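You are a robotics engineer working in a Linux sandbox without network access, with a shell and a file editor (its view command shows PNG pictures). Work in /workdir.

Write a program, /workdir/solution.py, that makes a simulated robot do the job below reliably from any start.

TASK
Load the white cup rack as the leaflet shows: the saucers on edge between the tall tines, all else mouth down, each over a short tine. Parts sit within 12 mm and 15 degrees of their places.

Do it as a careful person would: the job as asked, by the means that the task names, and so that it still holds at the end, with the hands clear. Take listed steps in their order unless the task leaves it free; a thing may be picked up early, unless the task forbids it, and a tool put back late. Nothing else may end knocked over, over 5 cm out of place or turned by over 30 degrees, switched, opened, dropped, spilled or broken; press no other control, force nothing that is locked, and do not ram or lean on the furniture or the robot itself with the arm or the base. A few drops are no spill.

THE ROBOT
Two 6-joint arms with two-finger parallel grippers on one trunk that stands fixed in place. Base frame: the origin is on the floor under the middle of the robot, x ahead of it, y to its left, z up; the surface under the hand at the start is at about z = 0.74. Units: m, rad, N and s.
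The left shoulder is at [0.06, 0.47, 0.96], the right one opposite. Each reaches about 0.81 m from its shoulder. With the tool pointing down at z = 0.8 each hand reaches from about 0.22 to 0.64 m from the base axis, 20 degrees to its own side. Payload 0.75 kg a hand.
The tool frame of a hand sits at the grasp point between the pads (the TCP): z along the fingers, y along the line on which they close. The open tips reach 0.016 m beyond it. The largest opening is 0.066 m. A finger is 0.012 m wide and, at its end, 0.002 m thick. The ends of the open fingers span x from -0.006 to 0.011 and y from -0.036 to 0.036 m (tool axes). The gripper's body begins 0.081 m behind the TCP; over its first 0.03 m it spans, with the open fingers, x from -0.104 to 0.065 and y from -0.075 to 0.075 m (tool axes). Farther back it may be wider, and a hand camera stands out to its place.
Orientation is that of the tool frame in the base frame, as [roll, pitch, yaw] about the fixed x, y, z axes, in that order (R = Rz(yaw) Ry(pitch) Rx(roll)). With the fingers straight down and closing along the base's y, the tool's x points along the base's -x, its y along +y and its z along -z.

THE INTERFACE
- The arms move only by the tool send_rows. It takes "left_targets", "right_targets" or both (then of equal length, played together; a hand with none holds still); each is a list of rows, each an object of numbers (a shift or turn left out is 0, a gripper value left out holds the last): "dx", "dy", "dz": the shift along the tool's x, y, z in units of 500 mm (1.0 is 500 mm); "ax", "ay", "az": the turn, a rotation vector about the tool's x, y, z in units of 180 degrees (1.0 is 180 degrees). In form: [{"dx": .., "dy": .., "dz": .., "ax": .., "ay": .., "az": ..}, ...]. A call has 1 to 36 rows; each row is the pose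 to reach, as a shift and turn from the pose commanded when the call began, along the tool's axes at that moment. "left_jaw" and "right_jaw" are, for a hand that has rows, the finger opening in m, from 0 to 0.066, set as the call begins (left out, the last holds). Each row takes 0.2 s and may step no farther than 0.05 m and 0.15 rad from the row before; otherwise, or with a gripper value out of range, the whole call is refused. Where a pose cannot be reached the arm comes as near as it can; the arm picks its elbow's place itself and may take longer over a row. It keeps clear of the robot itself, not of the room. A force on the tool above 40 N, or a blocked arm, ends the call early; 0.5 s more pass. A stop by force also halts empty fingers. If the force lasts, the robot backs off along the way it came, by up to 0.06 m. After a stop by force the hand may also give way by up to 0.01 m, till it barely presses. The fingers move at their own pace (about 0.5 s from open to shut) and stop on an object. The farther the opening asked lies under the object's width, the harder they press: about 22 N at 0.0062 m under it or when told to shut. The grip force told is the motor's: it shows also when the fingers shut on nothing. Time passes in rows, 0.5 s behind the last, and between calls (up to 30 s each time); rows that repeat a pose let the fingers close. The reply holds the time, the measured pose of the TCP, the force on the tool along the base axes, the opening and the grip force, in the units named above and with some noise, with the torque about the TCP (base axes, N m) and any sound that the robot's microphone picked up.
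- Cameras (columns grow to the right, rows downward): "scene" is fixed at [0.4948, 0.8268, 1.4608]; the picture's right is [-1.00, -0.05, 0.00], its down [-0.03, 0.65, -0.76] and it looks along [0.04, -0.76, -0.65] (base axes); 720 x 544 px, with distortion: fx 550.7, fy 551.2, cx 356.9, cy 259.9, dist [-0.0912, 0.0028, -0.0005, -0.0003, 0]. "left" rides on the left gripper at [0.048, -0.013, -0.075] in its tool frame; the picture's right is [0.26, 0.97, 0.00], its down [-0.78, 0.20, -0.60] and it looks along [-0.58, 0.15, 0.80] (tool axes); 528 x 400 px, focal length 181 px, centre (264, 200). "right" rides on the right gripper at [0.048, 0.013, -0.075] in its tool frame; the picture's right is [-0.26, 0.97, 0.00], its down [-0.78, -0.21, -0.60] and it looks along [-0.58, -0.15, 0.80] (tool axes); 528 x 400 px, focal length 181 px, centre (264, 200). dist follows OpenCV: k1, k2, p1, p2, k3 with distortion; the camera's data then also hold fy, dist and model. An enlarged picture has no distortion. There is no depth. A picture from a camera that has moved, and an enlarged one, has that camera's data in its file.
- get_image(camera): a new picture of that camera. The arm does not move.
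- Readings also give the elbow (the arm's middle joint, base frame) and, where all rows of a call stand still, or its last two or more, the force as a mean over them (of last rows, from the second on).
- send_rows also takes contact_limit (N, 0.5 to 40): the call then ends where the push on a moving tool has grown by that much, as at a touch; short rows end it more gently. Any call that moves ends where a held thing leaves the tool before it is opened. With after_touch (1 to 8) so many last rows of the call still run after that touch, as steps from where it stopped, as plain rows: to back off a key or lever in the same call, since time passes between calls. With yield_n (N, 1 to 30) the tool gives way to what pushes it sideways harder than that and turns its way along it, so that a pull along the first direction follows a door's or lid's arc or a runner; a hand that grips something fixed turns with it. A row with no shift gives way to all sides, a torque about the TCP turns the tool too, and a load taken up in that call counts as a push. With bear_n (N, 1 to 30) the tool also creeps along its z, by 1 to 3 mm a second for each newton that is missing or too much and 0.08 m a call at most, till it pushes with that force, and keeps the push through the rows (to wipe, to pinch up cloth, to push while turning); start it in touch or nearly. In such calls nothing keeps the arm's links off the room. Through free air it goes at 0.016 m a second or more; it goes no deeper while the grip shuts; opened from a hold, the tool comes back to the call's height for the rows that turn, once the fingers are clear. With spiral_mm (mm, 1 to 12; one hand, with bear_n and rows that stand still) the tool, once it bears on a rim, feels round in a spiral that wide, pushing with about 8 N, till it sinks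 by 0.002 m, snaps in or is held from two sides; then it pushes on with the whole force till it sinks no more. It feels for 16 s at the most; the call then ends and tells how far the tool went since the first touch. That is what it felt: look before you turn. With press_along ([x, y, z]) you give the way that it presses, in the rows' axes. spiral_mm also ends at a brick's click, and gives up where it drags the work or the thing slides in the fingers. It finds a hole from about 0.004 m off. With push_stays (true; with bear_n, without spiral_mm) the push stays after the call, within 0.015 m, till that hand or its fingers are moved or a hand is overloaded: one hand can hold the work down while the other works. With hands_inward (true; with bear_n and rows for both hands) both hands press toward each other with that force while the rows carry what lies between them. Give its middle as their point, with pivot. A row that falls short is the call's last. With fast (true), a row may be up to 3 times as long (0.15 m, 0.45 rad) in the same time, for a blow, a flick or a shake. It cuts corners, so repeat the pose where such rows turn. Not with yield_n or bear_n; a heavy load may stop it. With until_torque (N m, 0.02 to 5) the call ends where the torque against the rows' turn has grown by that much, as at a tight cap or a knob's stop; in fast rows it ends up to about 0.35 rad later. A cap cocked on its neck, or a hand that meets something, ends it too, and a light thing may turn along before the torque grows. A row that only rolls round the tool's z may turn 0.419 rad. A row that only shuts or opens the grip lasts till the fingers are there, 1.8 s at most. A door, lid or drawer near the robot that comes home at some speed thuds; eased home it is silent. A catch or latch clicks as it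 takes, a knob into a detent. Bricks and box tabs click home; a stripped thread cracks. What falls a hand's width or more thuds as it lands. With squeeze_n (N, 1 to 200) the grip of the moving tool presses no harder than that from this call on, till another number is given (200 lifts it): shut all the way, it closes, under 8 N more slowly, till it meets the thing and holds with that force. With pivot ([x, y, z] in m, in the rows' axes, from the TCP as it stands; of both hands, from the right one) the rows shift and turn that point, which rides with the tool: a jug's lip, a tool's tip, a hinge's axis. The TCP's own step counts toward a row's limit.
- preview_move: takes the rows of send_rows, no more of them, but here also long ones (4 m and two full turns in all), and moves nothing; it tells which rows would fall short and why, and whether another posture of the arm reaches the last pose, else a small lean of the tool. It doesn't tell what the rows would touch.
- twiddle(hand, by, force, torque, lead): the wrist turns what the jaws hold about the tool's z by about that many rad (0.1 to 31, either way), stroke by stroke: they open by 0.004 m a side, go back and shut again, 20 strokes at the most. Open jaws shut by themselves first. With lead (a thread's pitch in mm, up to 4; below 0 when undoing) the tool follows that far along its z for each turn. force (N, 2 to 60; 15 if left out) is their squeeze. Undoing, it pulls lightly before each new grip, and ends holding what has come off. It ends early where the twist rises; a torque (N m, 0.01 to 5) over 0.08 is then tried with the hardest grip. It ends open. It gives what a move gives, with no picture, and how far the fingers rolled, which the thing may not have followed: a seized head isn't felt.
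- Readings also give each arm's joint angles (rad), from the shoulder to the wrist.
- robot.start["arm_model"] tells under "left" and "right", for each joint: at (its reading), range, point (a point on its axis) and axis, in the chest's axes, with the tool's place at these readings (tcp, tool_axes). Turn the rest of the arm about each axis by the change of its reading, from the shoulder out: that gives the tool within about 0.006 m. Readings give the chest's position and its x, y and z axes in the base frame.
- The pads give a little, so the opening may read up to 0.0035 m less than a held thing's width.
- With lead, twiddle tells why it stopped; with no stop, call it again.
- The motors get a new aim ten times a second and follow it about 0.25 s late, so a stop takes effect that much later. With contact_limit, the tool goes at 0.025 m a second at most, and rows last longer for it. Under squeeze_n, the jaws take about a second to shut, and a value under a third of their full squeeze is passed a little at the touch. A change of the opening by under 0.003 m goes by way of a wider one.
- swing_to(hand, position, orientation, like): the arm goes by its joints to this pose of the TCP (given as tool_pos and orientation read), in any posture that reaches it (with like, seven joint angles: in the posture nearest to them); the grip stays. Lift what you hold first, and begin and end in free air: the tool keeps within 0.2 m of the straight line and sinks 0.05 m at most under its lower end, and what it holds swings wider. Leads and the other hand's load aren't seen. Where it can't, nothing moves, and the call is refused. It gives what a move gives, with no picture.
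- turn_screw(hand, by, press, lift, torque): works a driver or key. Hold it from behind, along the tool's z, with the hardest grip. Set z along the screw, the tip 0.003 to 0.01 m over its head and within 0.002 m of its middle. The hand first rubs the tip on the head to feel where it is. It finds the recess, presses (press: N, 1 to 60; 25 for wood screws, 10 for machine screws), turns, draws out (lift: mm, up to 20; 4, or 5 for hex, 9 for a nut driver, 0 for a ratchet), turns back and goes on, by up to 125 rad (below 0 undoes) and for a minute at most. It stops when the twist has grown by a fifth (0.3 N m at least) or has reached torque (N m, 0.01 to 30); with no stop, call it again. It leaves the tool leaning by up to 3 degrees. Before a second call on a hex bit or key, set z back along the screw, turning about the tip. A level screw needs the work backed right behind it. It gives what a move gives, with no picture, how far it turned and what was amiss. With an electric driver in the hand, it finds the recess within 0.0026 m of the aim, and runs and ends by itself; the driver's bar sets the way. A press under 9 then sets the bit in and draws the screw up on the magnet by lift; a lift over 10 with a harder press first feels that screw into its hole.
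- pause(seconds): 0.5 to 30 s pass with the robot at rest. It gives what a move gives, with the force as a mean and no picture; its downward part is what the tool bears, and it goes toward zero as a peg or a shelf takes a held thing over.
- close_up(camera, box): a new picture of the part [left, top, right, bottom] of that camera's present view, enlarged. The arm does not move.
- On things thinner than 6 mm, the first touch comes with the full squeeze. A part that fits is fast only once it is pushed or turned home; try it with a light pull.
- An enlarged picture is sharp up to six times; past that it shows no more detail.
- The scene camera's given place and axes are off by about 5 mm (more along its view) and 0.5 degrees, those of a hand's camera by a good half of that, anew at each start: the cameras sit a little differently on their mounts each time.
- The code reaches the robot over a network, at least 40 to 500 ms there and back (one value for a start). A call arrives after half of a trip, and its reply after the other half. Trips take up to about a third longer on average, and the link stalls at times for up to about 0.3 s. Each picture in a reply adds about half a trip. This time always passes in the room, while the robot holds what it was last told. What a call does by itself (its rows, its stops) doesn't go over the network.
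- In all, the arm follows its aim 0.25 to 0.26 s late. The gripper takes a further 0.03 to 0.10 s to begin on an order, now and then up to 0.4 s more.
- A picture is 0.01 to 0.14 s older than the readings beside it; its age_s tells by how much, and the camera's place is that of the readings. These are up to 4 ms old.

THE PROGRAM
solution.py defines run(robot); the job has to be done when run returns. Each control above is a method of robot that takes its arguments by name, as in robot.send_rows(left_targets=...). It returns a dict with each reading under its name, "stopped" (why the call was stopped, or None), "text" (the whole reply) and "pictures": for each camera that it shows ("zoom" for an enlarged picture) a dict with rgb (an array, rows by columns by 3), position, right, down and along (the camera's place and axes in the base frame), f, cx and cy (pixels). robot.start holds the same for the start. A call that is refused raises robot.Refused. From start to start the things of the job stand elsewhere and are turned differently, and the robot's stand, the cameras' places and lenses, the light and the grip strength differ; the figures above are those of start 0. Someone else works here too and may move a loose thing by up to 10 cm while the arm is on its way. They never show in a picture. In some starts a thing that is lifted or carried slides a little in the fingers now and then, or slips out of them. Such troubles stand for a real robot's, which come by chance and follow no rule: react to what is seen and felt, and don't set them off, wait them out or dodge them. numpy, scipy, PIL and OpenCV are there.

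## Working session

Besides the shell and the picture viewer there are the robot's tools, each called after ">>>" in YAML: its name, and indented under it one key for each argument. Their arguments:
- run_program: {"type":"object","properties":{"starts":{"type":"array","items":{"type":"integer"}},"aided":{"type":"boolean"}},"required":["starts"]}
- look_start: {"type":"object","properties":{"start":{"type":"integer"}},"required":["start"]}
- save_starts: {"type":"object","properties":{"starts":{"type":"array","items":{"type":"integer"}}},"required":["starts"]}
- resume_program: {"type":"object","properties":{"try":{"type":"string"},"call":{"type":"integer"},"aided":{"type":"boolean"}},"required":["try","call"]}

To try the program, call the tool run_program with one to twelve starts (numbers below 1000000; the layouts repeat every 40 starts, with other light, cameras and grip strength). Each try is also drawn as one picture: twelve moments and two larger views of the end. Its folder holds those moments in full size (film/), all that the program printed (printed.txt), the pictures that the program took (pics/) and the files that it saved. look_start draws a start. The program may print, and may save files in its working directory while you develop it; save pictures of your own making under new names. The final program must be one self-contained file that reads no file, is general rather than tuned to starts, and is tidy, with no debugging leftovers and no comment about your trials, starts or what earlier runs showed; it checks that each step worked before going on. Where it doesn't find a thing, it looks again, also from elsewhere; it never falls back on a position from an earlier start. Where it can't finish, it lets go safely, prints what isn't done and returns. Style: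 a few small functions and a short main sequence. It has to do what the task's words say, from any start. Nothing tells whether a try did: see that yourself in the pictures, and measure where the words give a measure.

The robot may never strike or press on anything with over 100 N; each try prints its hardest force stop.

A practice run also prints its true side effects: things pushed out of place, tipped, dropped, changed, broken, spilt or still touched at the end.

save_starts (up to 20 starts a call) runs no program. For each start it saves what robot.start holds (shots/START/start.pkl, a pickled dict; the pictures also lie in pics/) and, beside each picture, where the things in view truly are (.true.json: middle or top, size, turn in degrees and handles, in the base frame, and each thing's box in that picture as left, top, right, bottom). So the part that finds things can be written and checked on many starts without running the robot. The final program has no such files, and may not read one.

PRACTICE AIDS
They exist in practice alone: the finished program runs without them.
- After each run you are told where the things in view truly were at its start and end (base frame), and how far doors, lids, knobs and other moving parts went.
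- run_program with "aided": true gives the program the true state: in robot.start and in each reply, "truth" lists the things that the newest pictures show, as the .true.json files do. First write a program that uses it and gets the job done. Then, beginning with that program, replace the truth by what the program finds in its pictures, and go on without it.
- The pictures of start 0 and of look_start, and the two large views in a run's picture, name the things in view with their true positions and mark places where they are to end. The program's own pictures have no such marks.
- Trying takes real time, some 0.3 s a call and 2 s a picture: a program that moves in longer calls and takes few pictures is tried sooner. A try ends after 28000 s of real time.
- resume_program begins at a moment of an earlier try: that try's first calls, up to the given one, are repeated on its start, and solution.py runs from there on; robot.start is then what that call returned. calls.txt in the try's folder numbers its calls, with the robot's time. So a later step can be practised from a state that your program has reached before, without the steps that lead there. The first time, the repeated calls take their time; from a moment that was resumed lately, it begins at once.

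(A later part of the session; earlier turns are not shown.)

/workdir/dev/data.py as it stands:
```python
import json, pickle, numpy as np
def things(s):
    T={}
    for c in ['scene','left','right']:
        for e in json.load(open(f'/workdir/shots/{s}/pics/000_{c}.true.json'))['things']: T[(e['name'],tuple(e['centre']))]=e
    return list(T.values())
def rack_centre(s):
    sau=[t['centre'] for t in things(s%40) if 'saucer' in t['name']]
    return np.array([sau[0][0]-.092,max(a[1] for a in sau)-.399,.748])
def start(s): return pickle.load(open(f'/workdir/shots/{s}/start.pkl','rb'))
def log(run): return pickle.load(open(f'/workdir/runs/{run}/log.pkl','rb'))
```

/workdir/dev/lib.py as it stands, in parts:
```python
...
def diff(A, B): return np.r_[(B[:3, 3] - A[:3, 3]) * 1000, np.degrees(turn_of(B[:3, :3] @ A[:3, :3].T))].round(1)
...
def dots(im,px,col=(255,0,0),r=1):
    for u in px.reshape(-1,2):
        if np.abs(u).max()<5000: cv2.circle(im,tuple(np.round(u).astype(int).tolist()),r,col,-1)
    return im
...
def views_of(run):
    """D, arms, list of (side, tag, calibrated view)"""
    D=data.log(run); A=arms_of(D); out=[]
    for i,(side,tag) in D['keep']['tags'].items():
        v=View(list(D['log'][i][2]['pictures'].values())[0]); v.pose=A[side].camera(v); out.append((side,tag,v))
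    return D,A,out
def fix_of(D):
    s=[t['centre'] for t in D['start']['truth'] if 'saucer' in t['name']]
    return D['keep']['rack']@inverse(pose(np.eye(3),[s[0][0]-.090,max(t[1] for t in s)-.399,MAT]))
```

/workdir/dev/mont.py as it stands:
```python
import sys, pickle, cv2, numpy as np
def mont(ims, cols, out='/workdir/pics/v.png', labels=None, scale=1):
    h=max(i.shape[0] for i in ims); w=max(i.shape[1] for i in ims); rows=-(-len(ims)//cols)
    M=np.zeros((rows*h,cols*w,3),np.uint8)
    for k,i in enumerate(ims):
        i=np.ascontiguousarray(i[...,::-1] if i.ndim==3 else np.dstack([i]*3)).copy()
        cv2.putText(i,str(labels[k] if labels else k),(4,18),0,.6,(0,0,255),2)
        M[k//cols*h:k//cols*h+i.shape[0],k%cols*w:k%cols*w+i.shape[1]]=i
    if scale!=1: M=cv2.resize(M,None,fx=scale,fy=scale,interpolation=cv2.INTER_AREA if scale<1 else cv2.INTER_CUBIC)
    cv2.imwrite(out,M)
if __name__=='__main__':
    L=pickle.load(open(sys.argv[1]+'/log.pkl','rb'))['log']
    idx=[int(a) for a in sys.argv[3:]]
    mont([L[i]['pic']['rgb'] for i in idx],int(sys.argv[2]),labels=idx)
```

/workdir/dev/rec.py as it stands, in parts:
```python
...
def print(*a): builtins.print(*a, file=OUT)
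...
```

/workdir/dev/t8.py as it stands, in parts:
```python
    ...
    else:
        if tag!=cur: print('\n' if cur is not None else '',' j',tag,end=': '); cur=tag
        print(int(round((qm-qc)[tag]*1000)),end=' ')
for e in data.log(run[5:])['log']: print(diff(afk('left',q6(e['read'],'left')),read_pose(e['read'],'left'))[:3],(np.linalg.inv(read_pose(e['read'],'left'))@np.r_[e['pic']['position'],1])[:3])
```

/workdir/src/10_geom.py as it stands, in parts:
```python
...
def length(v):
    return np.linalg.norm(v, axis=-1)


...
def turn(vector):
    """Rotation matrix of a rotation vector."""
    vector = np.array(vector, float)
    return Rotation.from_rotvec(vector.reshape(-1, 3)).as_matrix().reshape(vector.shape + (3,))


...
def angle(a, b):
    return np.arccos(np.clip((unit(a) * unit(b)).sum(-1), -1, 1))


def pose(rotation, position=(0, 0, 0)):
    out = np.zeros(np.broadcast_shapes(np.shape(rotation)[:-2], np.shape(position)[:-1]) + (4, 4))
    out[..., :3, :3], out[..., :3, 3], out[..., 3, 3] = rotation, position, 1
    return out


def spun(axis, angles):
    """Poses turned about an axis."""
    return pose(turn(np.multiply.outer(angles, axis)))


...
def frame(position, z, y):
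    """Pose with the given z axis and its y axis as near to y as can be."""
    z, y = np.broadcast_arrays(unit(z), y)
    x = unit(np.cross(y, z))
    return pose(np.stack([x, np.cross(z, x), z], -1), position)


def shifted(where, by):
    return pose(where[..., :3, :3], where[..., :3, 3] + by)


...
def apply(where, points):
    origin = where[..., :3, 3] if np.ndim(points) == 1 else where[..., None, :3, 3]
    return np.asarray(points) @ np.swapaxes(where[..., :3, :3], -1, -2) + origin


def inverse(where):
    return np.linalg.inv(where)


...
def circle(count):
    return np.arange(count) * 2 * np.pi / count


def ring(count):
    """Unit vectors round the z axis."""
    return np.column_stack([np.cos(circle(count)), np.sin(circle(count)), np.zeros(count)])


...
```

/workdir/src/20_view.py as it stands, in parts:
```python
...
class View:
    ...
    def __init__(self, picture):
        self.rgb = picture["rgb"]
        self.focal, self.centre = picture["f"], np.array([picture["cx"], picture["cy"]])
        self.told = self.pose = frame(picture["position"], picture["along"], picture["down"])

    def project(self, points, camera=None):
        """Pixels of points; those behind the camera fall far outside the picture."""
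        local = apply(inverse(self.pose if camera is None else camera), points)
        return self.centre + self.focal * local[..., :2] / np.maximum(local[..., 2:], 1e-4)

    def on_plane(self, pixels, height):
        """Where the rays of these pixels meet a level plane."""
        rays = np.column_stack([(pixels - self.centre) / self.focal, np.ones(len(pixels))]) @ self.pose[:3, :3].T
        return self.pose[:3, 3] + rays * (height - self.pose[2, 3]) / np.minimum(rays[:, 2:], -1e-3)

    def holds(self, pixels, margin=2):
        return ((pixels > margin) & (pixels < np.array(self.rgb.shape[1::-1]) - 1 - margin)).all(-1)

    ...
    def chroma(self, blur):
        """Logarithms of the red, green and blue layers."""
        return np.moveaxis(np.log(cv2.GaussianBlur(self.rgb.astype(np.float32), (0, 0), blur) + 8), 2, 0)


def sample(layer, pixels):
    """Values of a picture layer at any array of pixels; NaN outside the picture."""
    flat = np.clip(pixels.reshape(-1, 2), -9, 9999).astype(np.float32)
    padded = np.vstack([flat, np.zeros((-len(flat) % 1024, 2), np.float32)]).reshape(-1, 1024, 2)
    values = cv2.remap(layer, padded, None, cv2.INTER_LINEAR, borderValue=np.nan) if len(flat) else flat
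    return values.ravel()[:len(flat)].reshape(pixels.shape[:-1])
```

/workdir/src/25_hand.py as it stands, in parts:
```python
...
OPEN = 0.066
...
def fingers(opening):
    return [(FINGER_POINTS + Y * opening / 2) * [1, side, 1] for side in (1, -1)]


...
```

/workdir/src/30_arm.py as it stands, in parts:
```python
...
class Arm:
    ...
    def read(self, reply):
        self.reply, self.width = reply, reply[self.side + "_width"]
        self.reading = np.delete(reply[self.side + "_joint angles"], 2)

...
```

View /workdir/pics/v.png

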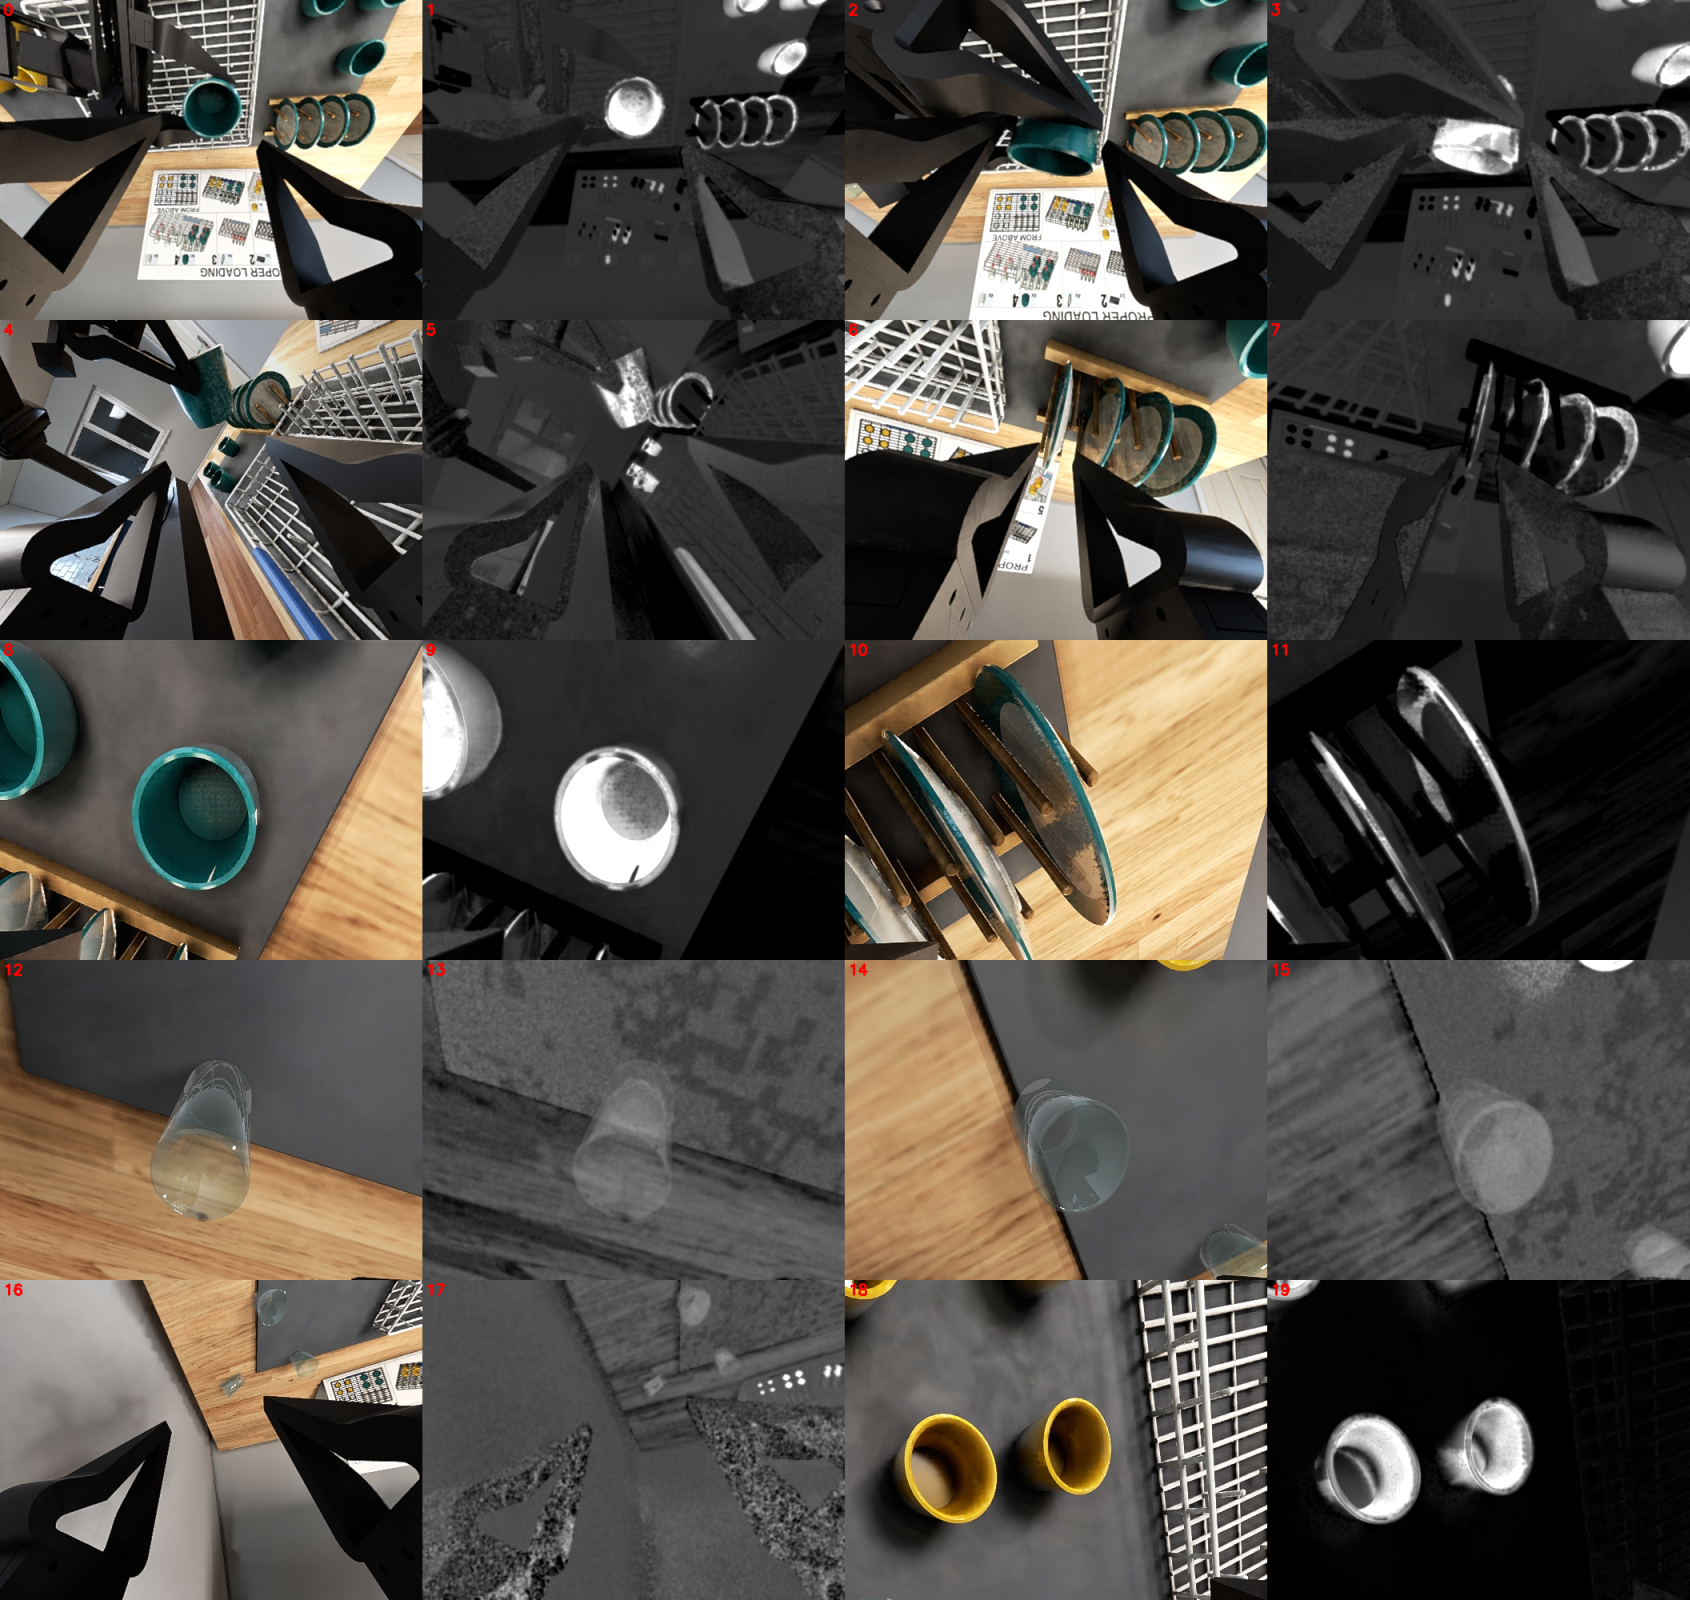

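```bash
cd /workdir; export OMP_NUM_THREADS=1 OPENBLAS_NUM_THREADS=1
cat > src/55_things.py <<'E'

# ---------------------------------------------------------------- finding a thing by its outline

class Kind:
    """A sort of thing. Its frame lies at its middle, with z toward its mouth or hollow side."""

    def __init__(self, name, profile, colour, levels, band=1.0):
        self.name, self.colour, self.levels, self.band = name, colour, levels, band
        self.radii, self.heights = np.array(profile).T / 1000
        self.radius, self.height = self.radii.max(), np.ptp(self.heights)
        self.hull = np.vstack([ring(24) * r + Z * h for r, h in zip(self.radii, self.heights)])


TEAL = (-1, 0.6, 0.4)
SAUCER = Kind("saucer", [(57.5, 4), (57.5, 7)], TEAL, (0, 0.7, 0.25), band=0.0015)
CUP = Kind("espresso cup", [(17, -27), (24, -10), (27.5, 27)], TEAL, (-0.05, 0.5, 0.25))
GLASS = Kind("shot glass", [(17, -30), (23, 30)], (-0.6, 1, -0.4), (-0.2, 0.25, 0.035))
EGG_CUP = Kind("egg cup", [(15, -22), (21, -8), (23.5, 22)], (0.3, 0.7, -1), (0.3, 1.4, 0.4))


def tint(view, kind, blur):
    """How much each pixel has of a kind's colour, in units of a clear contrast; NaN where it cannot be told."""
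    if (kind, blur) not in view.layers:
        low, high, contrast = kind.levels
        layer = np.tensordot(np.float32(kind.colour), view.chroma(0.6), 1)
        unknown = view.hidden | (kind is GLASS) & (layer > high)
        layer = cv2.GaussianBlur(layer.clip(low, high) / contrast, (0, 0), blur)
        view.layers[kind, blur] = np.where(unknown, np.nan, layer).astype(np.float32)
    return view.layers[kind, blur]


def outlines(view, kind, poses, count):
    """Evenly spaced pixels round the outline of a thing at each of these poses, and the outward normals."""
    pixels = view.project(apply(poses, kind.hull)).astype(np.float32)
    outmost = (np.float32(ring(count * 2 // 3)[:, :2]) @ pixels.swapaxes(1, 2)).argmax(2)
    corners = np.take_along_axis(pixels, np.c_[outmost, outmost[:, 0]][..., None], 1)
    way = np.cumsum(length(np.diff(corners, axis=1, prepend=corners[:, :1])) + 1e-3, 1, float)
    rows = 2 * np.arange(len(poses))[:, None]
    points = np.interp(rows + np.arange(count) / count, (rows + way / way[:, -1:]).ravel(), (corners @ [1, 1j]).ravel())
    normals = np.exp(1j * np.angle(np.roll(points, -1, 1) - np.roll(points, 1, 1))) * -1j
    return [np.stack([each.real, each.imag], -1) for each in (points, normals)]


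def votes(views, kind, poses, reach):
    """For each pose and bit of outline: 1 if the kind's colour is within, `reach` from it, and not without; down to
    -1 if it is the other way round; NaN if that cannot be seen."""
    cast = []
    for view in views:
        pixels, normals = outlines(view, kind, poses, 24 if reach > 0.004 else 48)
        scale = view.scale(poses[:, :3, 3])[:, None, None]
        layer = tint(view, kind, min(max(round(0.35 * reach * np.median(scale)), 0.5), 8))
        within, without = (sample(layer, pixels + side * normals * np.maximum(depth * scale, 0.8))
                           for side, depth in ((-1, min(reach, kind.band)), (1, reach)))
        cast.append(np.tanh(within - without))
    return np.hstack(cast)


def refine(views, kind, guesses, spread, rounds=(1, 0.7, 0.5, 0.35, 0.22, 0.14, 0.08)):
    """The pose near some guesses that suits the pictures best, and how well (-1 to 1).

    The spread is how far to seek: six numbers for shifts and turns along the base's axes."""
    random, best = np.random.default_rng(0), np.reshape(guesses, (-1, 4, 4))
    for share in rounds:
        steps = random.normal(size=(160, 6)) * spread * share * 0.6
        parents = best[np.arange(160) % len(best)]
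        trials = np.vstack([best, pose(turn(steps[:, 3:]) @ parents[:, :3, :3], parents[:, :3, 3] + steps[:, :3])])
        cast = votes(views, kind, trials, np.clip(0.5 * share * np.max(spread[:3]), 0.0015, 0.007))
        score = np.nansum(cast, 1)
        best = trials[np.argsort(-score)[:8]]
    return best[0], score.max() / max(np.isfinite(cast[score.argmax()]).sum(), 20)
E
python3 - <<'E'
import re
p='/workdir/src/20_view.py'; s=open(p).read()
s=s.replace('''frame(picture["position"], picture["along"], picture["down"])
''','''frame(picture["position"], picture["along"], picture["down"])
        self.hidden, self.layers = np.zeros(self.rgb.shape[:2], bool), {}

    def hide(self, parts):
        """Note the pixels that these convex parts may cover."""
        mask = self.hidden.astype(np.uint8)
        for part in parts:
            part = part[(part - self.pose[:3, 3]) @ self.pose[:3, 2] > 0.012]
            if len(part) > 2:
                hull = cv2.convexHull(self.project(part).round().astype(np.int32))
                cv2.fillConvexPoly(mask, hull, 1)
                cv2.polylines(mask, [hull], True, 1, int(self.focal / 30))
        self.hidden = mask > 0
''')
open(p,'w').write(s)
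E
cat >> dev/lib.py <<'E'
KINDS_BY={'espresso saucer':SAUCER,'espresso cup':CUP,'shot glass':GLASS,'egg cup':EGG_CUP}
def draw(v,kind,P,col=(255,0,255),im=None,hid=True):
    if im is None:
        im=v.rgb.copy()
        if hid: im[v.hidden]=im[v.hidden]//2+np.uint8([0,0,60])
    px,_=outlines(v,kind,P[None],48); return dots(im,px,col,1)
def truths(D):
    T={}
    for o in [D['start']]+[o for n,k,o in D['log']]:
        for t in o.get('truth') or []: T.setdefault((t['name'],tuple(np.round(t['centre'],2))),t)
    return list(T.values())
def own_mask(v,arm,w=OPEN):
    T=v.pose@inverse(arm.mount); v.hide([apply(T,f) for f in fingers(w)])
E
cat > dev/t18.py <<'E'
from lib import *
import time
ims=[]
for s in (0,2,5,9,13,24,26,27,31,32,38):
    D,A,V=views_of('012_start%d'%s); F=fix_of(D); TT=truths(D)
    for side,tag,v in V: own_mask(v,A[side])
    for name in ('espresso cup','egg cup','espresso saucer'):
        vs=[v for _,t,v in V if t==name]
        if len(vs)<2: continue
        kind=KINDS_BY[name]
        def off(t):
            return sum(length(v.project(apply(F,t['centre']))-[264,200]) for v in vs)
        t=min([t for t in TT if t['name']==name],key=off); c=apply(F,t['centre'])
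        G=frame(c+[.004,-.003,.002],-Y if kind is SAUCER else Z,X); t0=time.time()
        P,q=refine(vs,kind,G,np.r_[.008,.008,.005,.1,.1,.1])
        print(s,name,((P[:3,3]-c)*1000).round(1),P[:3,2].round(2),round(q,2),round(time.time()-t0,2))
        if s in(5,13): ims+=[draw(v,kind,P) for v in vs]
mont(ims,4,scale=.8)
E
cd dev; python3 t18.py
```

```text
0 espresso cup [0.7 3.8 0.9] [ 0.   -0.13  0.99] 0.78 0.1
0 espresso saucer [ 0.9 -0.2  2.1] [-0.01 -1.    0.03] 0.67 0.11
2 espresso cup [-0.1 -1.5  2.3] [0.04 0.04 1.  ] 0.81 0.09
2 espresso saucer [ 0.8 -1.   1.7] [ 0.   -1.    0.01] 0.77 0.1
5 espresso cup [2.9 0.5 1.4] [-0.09 -0.06  0.99] 0.85 0.09
5 egg cup [ 3.3  1.7 -1.2] [-0.15 -0.07  0.99] 0.82 0.08
5 espresso saucer [ 1.8 -1.8  0.5] [ 0.   -1.    0.03] 0.69 0.08
9 espresso cup [0.3 0.3 1.4] [-0.02 -0.03  1.  ] 0.94 0.14
9 espresso saucer [ 0.6 -0.4  1. ] [ 0.01 -1.    0.03] 0.54 0.13
13 espresso cup [-0.5 -0.6 -1.3] [0.06 0.03 1.  ] 0.83 0.09
13 egg cup [ 3.6 -1.4 -2.9] [-0.08  0.03  1.  ] 0.82 0.09
13 espresso saucer [ 1.3 -0.1 -3.2] [-0.   -1.    0.03] 0.56 0.09
24 espresso cup [-0.6  0.9  1.2] [ 0.06 -0.06  1.  ] 0.89 0.1
24 egg cup [ 2.8 -1.9 -3.7] [-0.12  0.09  0.99] 0.84 0.1
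24 espresso saucer [ 0.7  0.1 -0.8] [-0.   -1.    0.01] 0.56 0.11
26 espresso cup [ 1.3  2.4 -1.4] [ 0.01 -0.06  1.  ] 0.84 0.09
26 egg cup [ 3.5 -1.2 -3.5] [-0.14  0.    0.99] 0.75 0.09
26 espresso saucer [ 0.6  0.  -2.5] [-0.02 -1.    0.05] 0.7 0.08
27 espresso cup [ 2.7 -0.9  1.9] [-0.06  0.09  0.99] 0.91 0.09
27 egg cup [ 0.6 -0.4 -1. ] [-0.01 -0.02  1.  ] 0.95 0.09
27 espresso saucer [1.9 1.4 0.9] [ 0.03 -1.   -0.01] 0.74 0.1
31 espresso cup [-0.8  0.6 -1.8] [ 0.02 -0.    1.  ] 0.9 0.16
31 egg cup [ 2.7  0.1 -0.3] [-0.08 -0.08  0.99] 0.83 0.11
31 espresso saucer [ 0.8  1.1 -2. ] [ 0.01 -1.    0.02] 0.59 0.11
32 espresso cup [0.5 1.5 2. ] [-0.05 -0.08  1.  ] 0.85 0.1
32 espresso saucer [ 0.5 -0.7  0.6] [ 0.02 -1.    0.02] 0.52 0.13
38 espresso cup [ 1.1 -2.1  1.8] [-0.01  0.05  1.  ] 0.73 0.08
38 espresso saucer [ 2.3 -1.5  3. ] [ 0.   -1.    0.01] 0.54 0.09
```

View /workdir/pics/v.png

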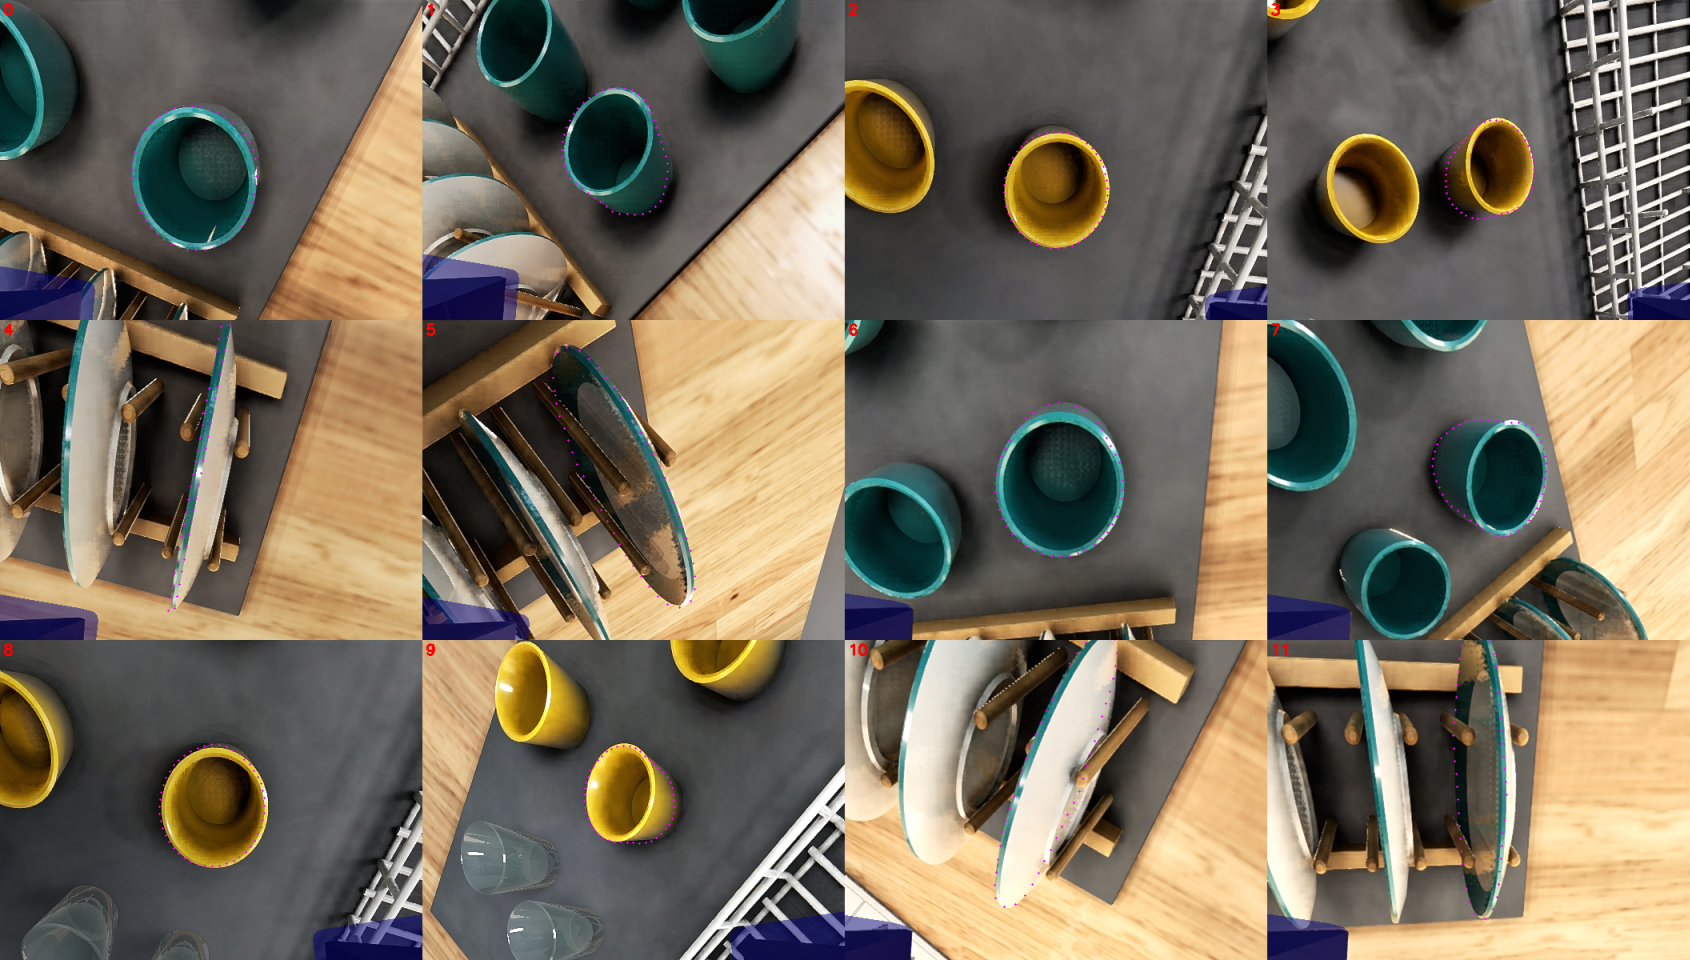

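```bash
cd /workdir; export OMP_NUM_THREADS=1 OPENBLAS_NUM_THREADS=1
cat > dev/t19.py <<'E'
from lib import *
import time
def rests(kind,count):
    slope=np.arctan2(kind.radii[-1]-kind.radii[0],kind.height)
    R=np.vstack([np.eye(4)[None],spun(Z,circle(count))@spun(Y,np.pi/2-slope)])
    return shifted(R,(0.744-apply(R,kind.hull)[...,2].min(1))[:,None]*Z)
def detect(views,kind,low,high,most=7):
    grid=np.array(list(product(np.arange(low[0],high[0],.01),np.arange(low[1],high[1],.01),[0])))
    R=rests(kind,3); score=[]
    for r in R:
        cast=votes(views,kind,shifted(r,grid),.009); score.append(np.nansum(cast,1)/(np.isfinite(cast).sum(1)+24))
    score=np.max(score,0); out=[]
    for _ in range(most):
        i=score.argmax(); s=score[i]; at=grid[i]; score[length(grid-at)<.04]=-1
        R=shifted(rests(kind,12),at)
        f=[refine(views,kind,R[:1],np.r_[.01,.01,.004,0,0,0]),refine(views,kind,R[1:],np.r_[.01,.01,.003,0,0,.3])]
        out.append((s,f))
    return out
ims=[]
for s in (0,2,5,9,13,24,26,27,31,32,38):
    D,A,V=views_of('012_start%d'%s); F=fix_of(D); TT=truths(D); rack=D['keep']['rack']
    for side,tag,v in V: own_mask(v,A[side])
    vs=[v for sd,t,v in V if t=='survey' and sd=='right']
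    t0=time.time(); out=detect(vs,GLASS,rack[:2,3]+[-.22,-.6],rack[:2,3]+[.36,.05])
    G=[t for t in TT if t['name']=='shot glass']; print('start',s,len(vs),len(G),round(time.time()-t0,1))
    im=[v.rgb.copy() for v in vs]
    for sc,f in out:
        k=int(f[1][1]>f[0][1]); P,q=f[k]
        t=min(G,key=lambda t:length(apply(F,t['centre'])-P[:3,3])); d=(P[:3,3]-apply(F,t['centre']))*1000
        ok=length(d)<30
        print('   %.2f up %.2f ly %.2f'%(sc,f[0][1],f[1][1]), (d.round(),'LY' if t['tilt']>30 else 'UP','' if k==(t['tilt']>30) else 'WRONG') if ok else ('false',(apply(inverse(rack),P[:3,3])*1000).round()))
E
cd dev; python3 t19.py | sed 's/array//g'
```

```text
start 0 4 4 2.5
   0.57 up 0.37 ly 0.48 (([-0., -0.,  1.]), 'LY', '')
   0.56 up 0.35 ly 0.23 (([ 2., -1., -2.]), 'UP', '')
   0.55 up 0.31 ly 0.28 (([ 4., -1., -3.]), 'UP', '')
   0.55 up 0.39 ly 0.26 (([-1., -2.,  3.]), 'UP', '')
   0.47 up 0.80 ly 0.56 ('false', ([ -43., -371.,   30.]))
   0.45 up 0.73 ly 0.50 ('false', ([-126., -376.,   28.]))
   0.44 up 0.74 ly 0.56 ('false', ([ -42., -279.,   26.]))
start 2 4 4 2.5
   0.62 up 0.41 ly 0.28 (([-3., -1.,  3.]), 'UP', '')
   0.58 up 0.36 ly 0.23 (([-1., -3., -2.]), 'UP', '')
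   0.57 up 0.37 ly 0.52 (([ 0., -2., -2.]), 'LY', '')
   0.49 up 0.85 ly 0.53 ('false', ([-109., -280.,   27.]))
   0.47 up 0.88 ly 0.57 ('false', ([-125., -371.,   24.]))
   0.46 up 0.35 ly 0.53 ('false', ([333., -82.,  12.]))
   0.45 up 0.80 ly 0.44 ('false', ([ -45., -279.,   30.]))
start 5 4 4 1.7
   0.58 up 0.43 ly 0.23 (([-1.,  1.,  0.]), 'UP', '')
   0.51 up 0.79 ly 0.55 ('false', ([ -38., -361.,   30.]))
   0.51 up 0.32 ly 0.50 (([-2., -0., -0.]), 'LY', '')
   0.51 up 0.29 ly 0.44 (([  8., -10.,  -3.]), 'LY', '')
   0.47 up 0.31 ly 0.27 (([-3., -1.,  2.]), 'UP', '')
   0.46 up 0.73 ly 0.54 ('false', ([ -30., -282.,   26.]))
   0.45 up 0.81 ly 0.55 ('false', ([-126., -374.,   24.]))
start 9 4 4 2.7
   0.52 up 0.41 ly 0.25 (([-3., -2.,  2.]), 'UP', '')
   0.46 up 0.30 ly 0.38 (([-2.,  0.,  1.]), 'LY', '')
   0.45 up 0.32 ly 0.18 (([-3., -0.,  1.]), 'UP', '')
   0.42 up 0.81 ly 0.49 ('false', ([ -46., -374.,   24.]))
   0.37 up 0.76 ly 0.48 ('false', ([ -48., -284.,   24.]))
   0.36 up 0.77 ly 0.44 ('false', ([-128., -280.,   26.]))
   0.36 up 0.86 ly 0.44 ('false', ([-127., -373.,   23.]))
start 13 4 4 2.0
   0.57 up 0.28 ly 0.45 (([ 2., -0.,  1.]), 'LY', '')
   0.55 up 0.42 ly 0.19 (([ 1., -1.,  2.]), 'UP', '')
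   0.53 up 0.35 ly 0.50 (([ 3., -0.,  1.]), 'LY', '')
   0.49 up 0.87 ly 0.48 ('false', ([-122., -281.,   22.]))
   0.49 up 0.37 ly 0.20 (([-1., -0.,  5.]), 'UP', '')
   0.45 up 0.73 ly 0.47 ('false', ([ -39., -371.,   21.]))
   0.44 up 0.79 ly 0.46 ('false', ([ -40., -281.,   21.]))
start 24 4 4 2.6
   0.59 up 0.41 ly 0.26 (([-2., -0.,  1.]), 'UP', '')
   0.48 up 0.77 ly 0.42 ('false', ([ -47., -389.,   22.]))
   0.47 up 0.67 ly 0.44 ('false', ([ -45., -262.,   24.]))
   0.45 up 0.29 ly 0.22 (([ 3., -0.,  5.]), 'UP', '')
   0.44 up 0.80 ly 0.51 ('false', ([-130., -384.,   24.]))
   0.40 up 0.39 ly 0.47 ('false', ([ 341., -152.,   12.]))
   0.39 up 0.80 ly 0.61 ('false', ([-138., -255.,   18.]))
start 26 4 4 1.7
   0.53 up 0.39 ly 0.35 (([ 1., -1.,  9.]), 'UP', '')
   0.48 up 0.78 ly 0.55 ('false', ([ -42., -279.,   18.]))
   0.45 up 0.85 ly 0.51 ('false', ([ -43., -374.,   25.]))
   0.44 up 0.31 ly 0.16 (([ 1.,  1., -1.]), 'UP', '')
   0.40 up 0.82 ly 0.41 ('false', ([-125., -371.,   24.]))
   0.37 up 0.29 ly 0.42 ('false', ([ 290., -152.,   18.]))
   0.34 up 0.79 ly 0.46 ('false', ([-125., -280.,   32.]))
start 27 4 4 2.0
   0.51 up 0.25 ly 0.41 (([ 0., -3., -3.]), 'LY', '')
   0.44 up 0.78 ly 0.62 ('false', ([ -41., -279.,   15.]))
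   0.43 up 0.27 ly 0.21 (([ 1., -2., -3.]), 'UP', '')
   0.42 up 0.78 ly 0.48 ('false', ([ -61., -374.,   18.]))
   0.41 up 0.77 ly 0.56 ('false', ([-124., -258.,   17.]))
   0.41 up 0.20 ly 0.32 (([ 0., -0.,  1.]), 'LY', '')
   0.41 up 0.74 ly 0.51 ('false', ([-127., -373.,   24.]))
start 31 4 4 2.1
   0.57 up 0.39 ly 0.21 (([ 0., -2.,  2.]), 'UP', '')
   0.55 up 0.83 ly 0.50 ('false', ([ -42., -280.,   29.]))
   0.48 up 0.82 ly 0.45 ('false', ([ -39., -376.,   17.]))
   0.46 up 0.90 ly 0.47 ('false', ([-139., -296.,   22.]))
   0.45 up 0.85 ly 0.48 ('false', ([-123., -373.,   24.]))
   0.43 up 0.23 ly 0.23 (([ 2., -3., -1.]), 'UP', '')
   0.36 up 0.43 ly 0.54 ('false', ([345., -83.,  18.]))
start 32 4 4 2.1
   0.52 up 0.34 ly 0.20 (([ 1.,  0., -1.]), 'UP', '')
   0.47 up 0.20 ly 0.40 (([13.,  2.,  2.]), 'LY', '')
   0.45 up 0.79 ly 0.54 ('false', ([ -41., -355.,   28.]))
   0.43 up 0.33 ly 0.24 (([ 2.,  0., 13.]), 'UP', '')
   0.39 up 0.37 ly 0.37 ('false', ([ 291., -226.,   30.]))
   0.37 up 0.81 ly 0.41 ('false', ([ -49., -255.,   15.]))
   0.37 up 0.79 ly 0.46 ('false', ([-127., -348.,   24.]))
start 38 4 4 2.1
   0.53 up 0.47 ly 0.25 (([-2., -1.,  4.]), 'UP', '')
   0.48 up 0.23 ly 0.37 (([-0., -1., -0.]), 'LY', '')
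   0.45 up 0.84 ly 0.54 ('false', ([ -41., -372.,   22.]))
   0.45 up 0.89 ly 0.45 ('false', ([-123., -373.,   22.]))
   0.45 up 0.23 ly 0.36 (([ 1., -1.,  0.]), 'LY', '')
   0.43 up 0.28 ly 0.37 (([ 0., -1., -2.]), 'LY', '')
   0.41 up 0.75 ly 0.51 ('false', ([-123., -283.,   27.]))
```

```bash
cd /workdir; export OMP_NUM_THREADS=1 OPENBLAS_NUM_THREADS=1
python3 - <<'E'
p='/workdir/src/55_things.py'; s=open(p).read()
s=s.replace('''        unknown = view.hidden | (kind is GLASS) & (layer > high)
''','''        gaudy = cv2.GaussianBlur(np.float32(layer > high), (0, 0), view.focal / 90) > 0.04
        unknown = view.hidden | gaudy & (kind is GLASS)
''').replace("(-0.2, 0.25, 0.035)","(-0.2, 0.2, 0.025)")
s=s.replace('''    return best[0], score.max() / max(np.isfinite(cast[score.argmax()]).sum(), 20)
''','''    return best[0]


def fitness(views, kind, poses, reach=0.004):
    """How well the pictures show a thing at each of these poses, from -1 to 1."""
    cast = votes(views, kind, np.reshape(poses, (-1, 4, 4)), reach)
    return np.nansum(cast, 1) / (np.isfinite(cast).sum(1) + 0.15 * cast.shape[1])
''')
open(p,'w').write(s)
p='/workdir/dev/t19.py'; s=open(p).read()
s=s.replace("out.append((s,f))","out.append((s,[(P,fitness(views,kind,P)[0]) for P in f]))")
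s=s.replace("print('   %.2f up %.2f ly %.2f'%(sc,f[0][1],f[1][1]), (d.round(),'LY' if t['tilt']>30 else 'UP','' if k==(t['tilt']>30) else 'WRONG') if ok else ('false',(apply(inverse(rack),P[:3,3])*1000).round()))",
"print(' [%.2f %.2f/%.2f'%(sc,f[0][1],f[1][1]), 'e%d%s]'%(length(d),'' if k==(t['tilt']>30) else ' WRONG') if ok else 'F%s]'%((apply(inverse(rack),P[:3,3])*1000)[:2].round().astype(int)),end='')").replace("print('start',s,len(vs),len(G),round(time.time()-t0,1))","print('\\nstart',s,end='')").replace('most=7','most=6')
open(p,'w').write(s)
E
cd dev; python3 t19.py
cat > t20.py <<'E'
from lib import *
ims=[]
for s in (0,9,26,32,24,31):
    D,A,V=views_of('012_start%d'%s)
    vs=[v for sd,t,v in V if t=='survey']
    ims+=[vs[2].rgb,vs[6].rgb,vs[7].rgb]
mont(ims,3,scale=.7)
E
python3 t20.py
```

```text
start 0 [0.65 0.53/0.65 e3] [0.65 0.59/0.41 e2] [0.62 0.52/0.46 e2] [0.62 0.61/0.43 e3] [0.50 0.22/0.43 F[ 220 -363]] [0.43 0.13/0.32 F[ 221 -448]]
start 2 [0.70 0.64/0.46 e4] [0.66 0.62/0.36 e3] [0.65 0.53/0.67 e3] [0.52 0.48/0.31 e1] [0.46 0.52/0.43 e12 WRONG] [0.45 0.50/0.40 e19 WRONG]
start 5 [0.65 0.62/0.38 e1] [0.59 0.45/0.57 e12] [0.56 0.48/0.62 e1] [0.56 0.53/0.43 e3] [0.50 0.36/0.47 F[ 213 -538]] [0.46 0.36/0.49 F[ 308 -174]]
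start 9 [0.59 0.60/0.43 e3] [0.54 0.49/0.30 e2] [0.52 0.48/0.56 e3] [0.45 0.26/0.53 e4] [0.36 0.19/0.31 F[ 226 -403]] [0.36 0.22/0.31 F[ 228 -454]]
start 13 [0.65 0.41/0.63 e2] [0.63 0.62/0.28 e2] [0.59 0.52/0.68 e3] [0.56 0.58/0.31 e3] [0.45 0.32/0.47 e22] [0.39 0.30/0.46 e23]
start 24 [0.67 0.65/0.46 e2] [0.52 0.45/0.35 e6] [0.46 0.37/0.54 F[ 343 -128]] [0.36 0.28/0.25 e12] [0.35 0.36/0.46 F[ 335 -154]] [0.35 0.34/0.34 e27 WRONG]
start 26 [0.61 0.50/0.47 e8] [0.52 0.48/0.27 e1] [0.38 0.37/0.29 e2] [0.38 0.25/0.40 e13] [0.38 0.50/0.48 e4] [0.36 0.20/0.35 F[ 225 -494]]
start 27 [0.60 0.40/0.63 e4] [0.51 0.46/0.35 e4] [0.50 0.38/0.50 e11] [0.48 0.39/0.52 e1] [0.42 0.38/0.46 F[ 212 -523]] [0.40 0.32/0.38 e23]
start 31 [0.64 0.62/0.35 e2] [0.50 0.41/0.36 e3] [0.44 0.41/0.53 F[332 -75]] [0.42 0.33/0.38 e1] [0.34 0.08/0.29 F[ 210 -455]] [0.31 0.23/0.26 F[ 195 -243]]
start 32 [0.60 0.52/0.32 e1] [0.59 0.32/0.53 e1] [0.53 0.49/0.37 e11] [0.40 0.21/0.31 F[ 195 -188]] [0.38 0.15/0.40 F[ 207 -228]] [0.38 0.21/0.32 F[ 233 -402]]
start 38 [0.61 0.65/0.44 e4] [0.57 0.38/0.58 e1] [0.53 0.37/0.53 e1] [0.48 0.47/0.56 e2] [0.37 0.31/0.43 e26] [0.34 0.34/0.29 e20 WRONG]
```

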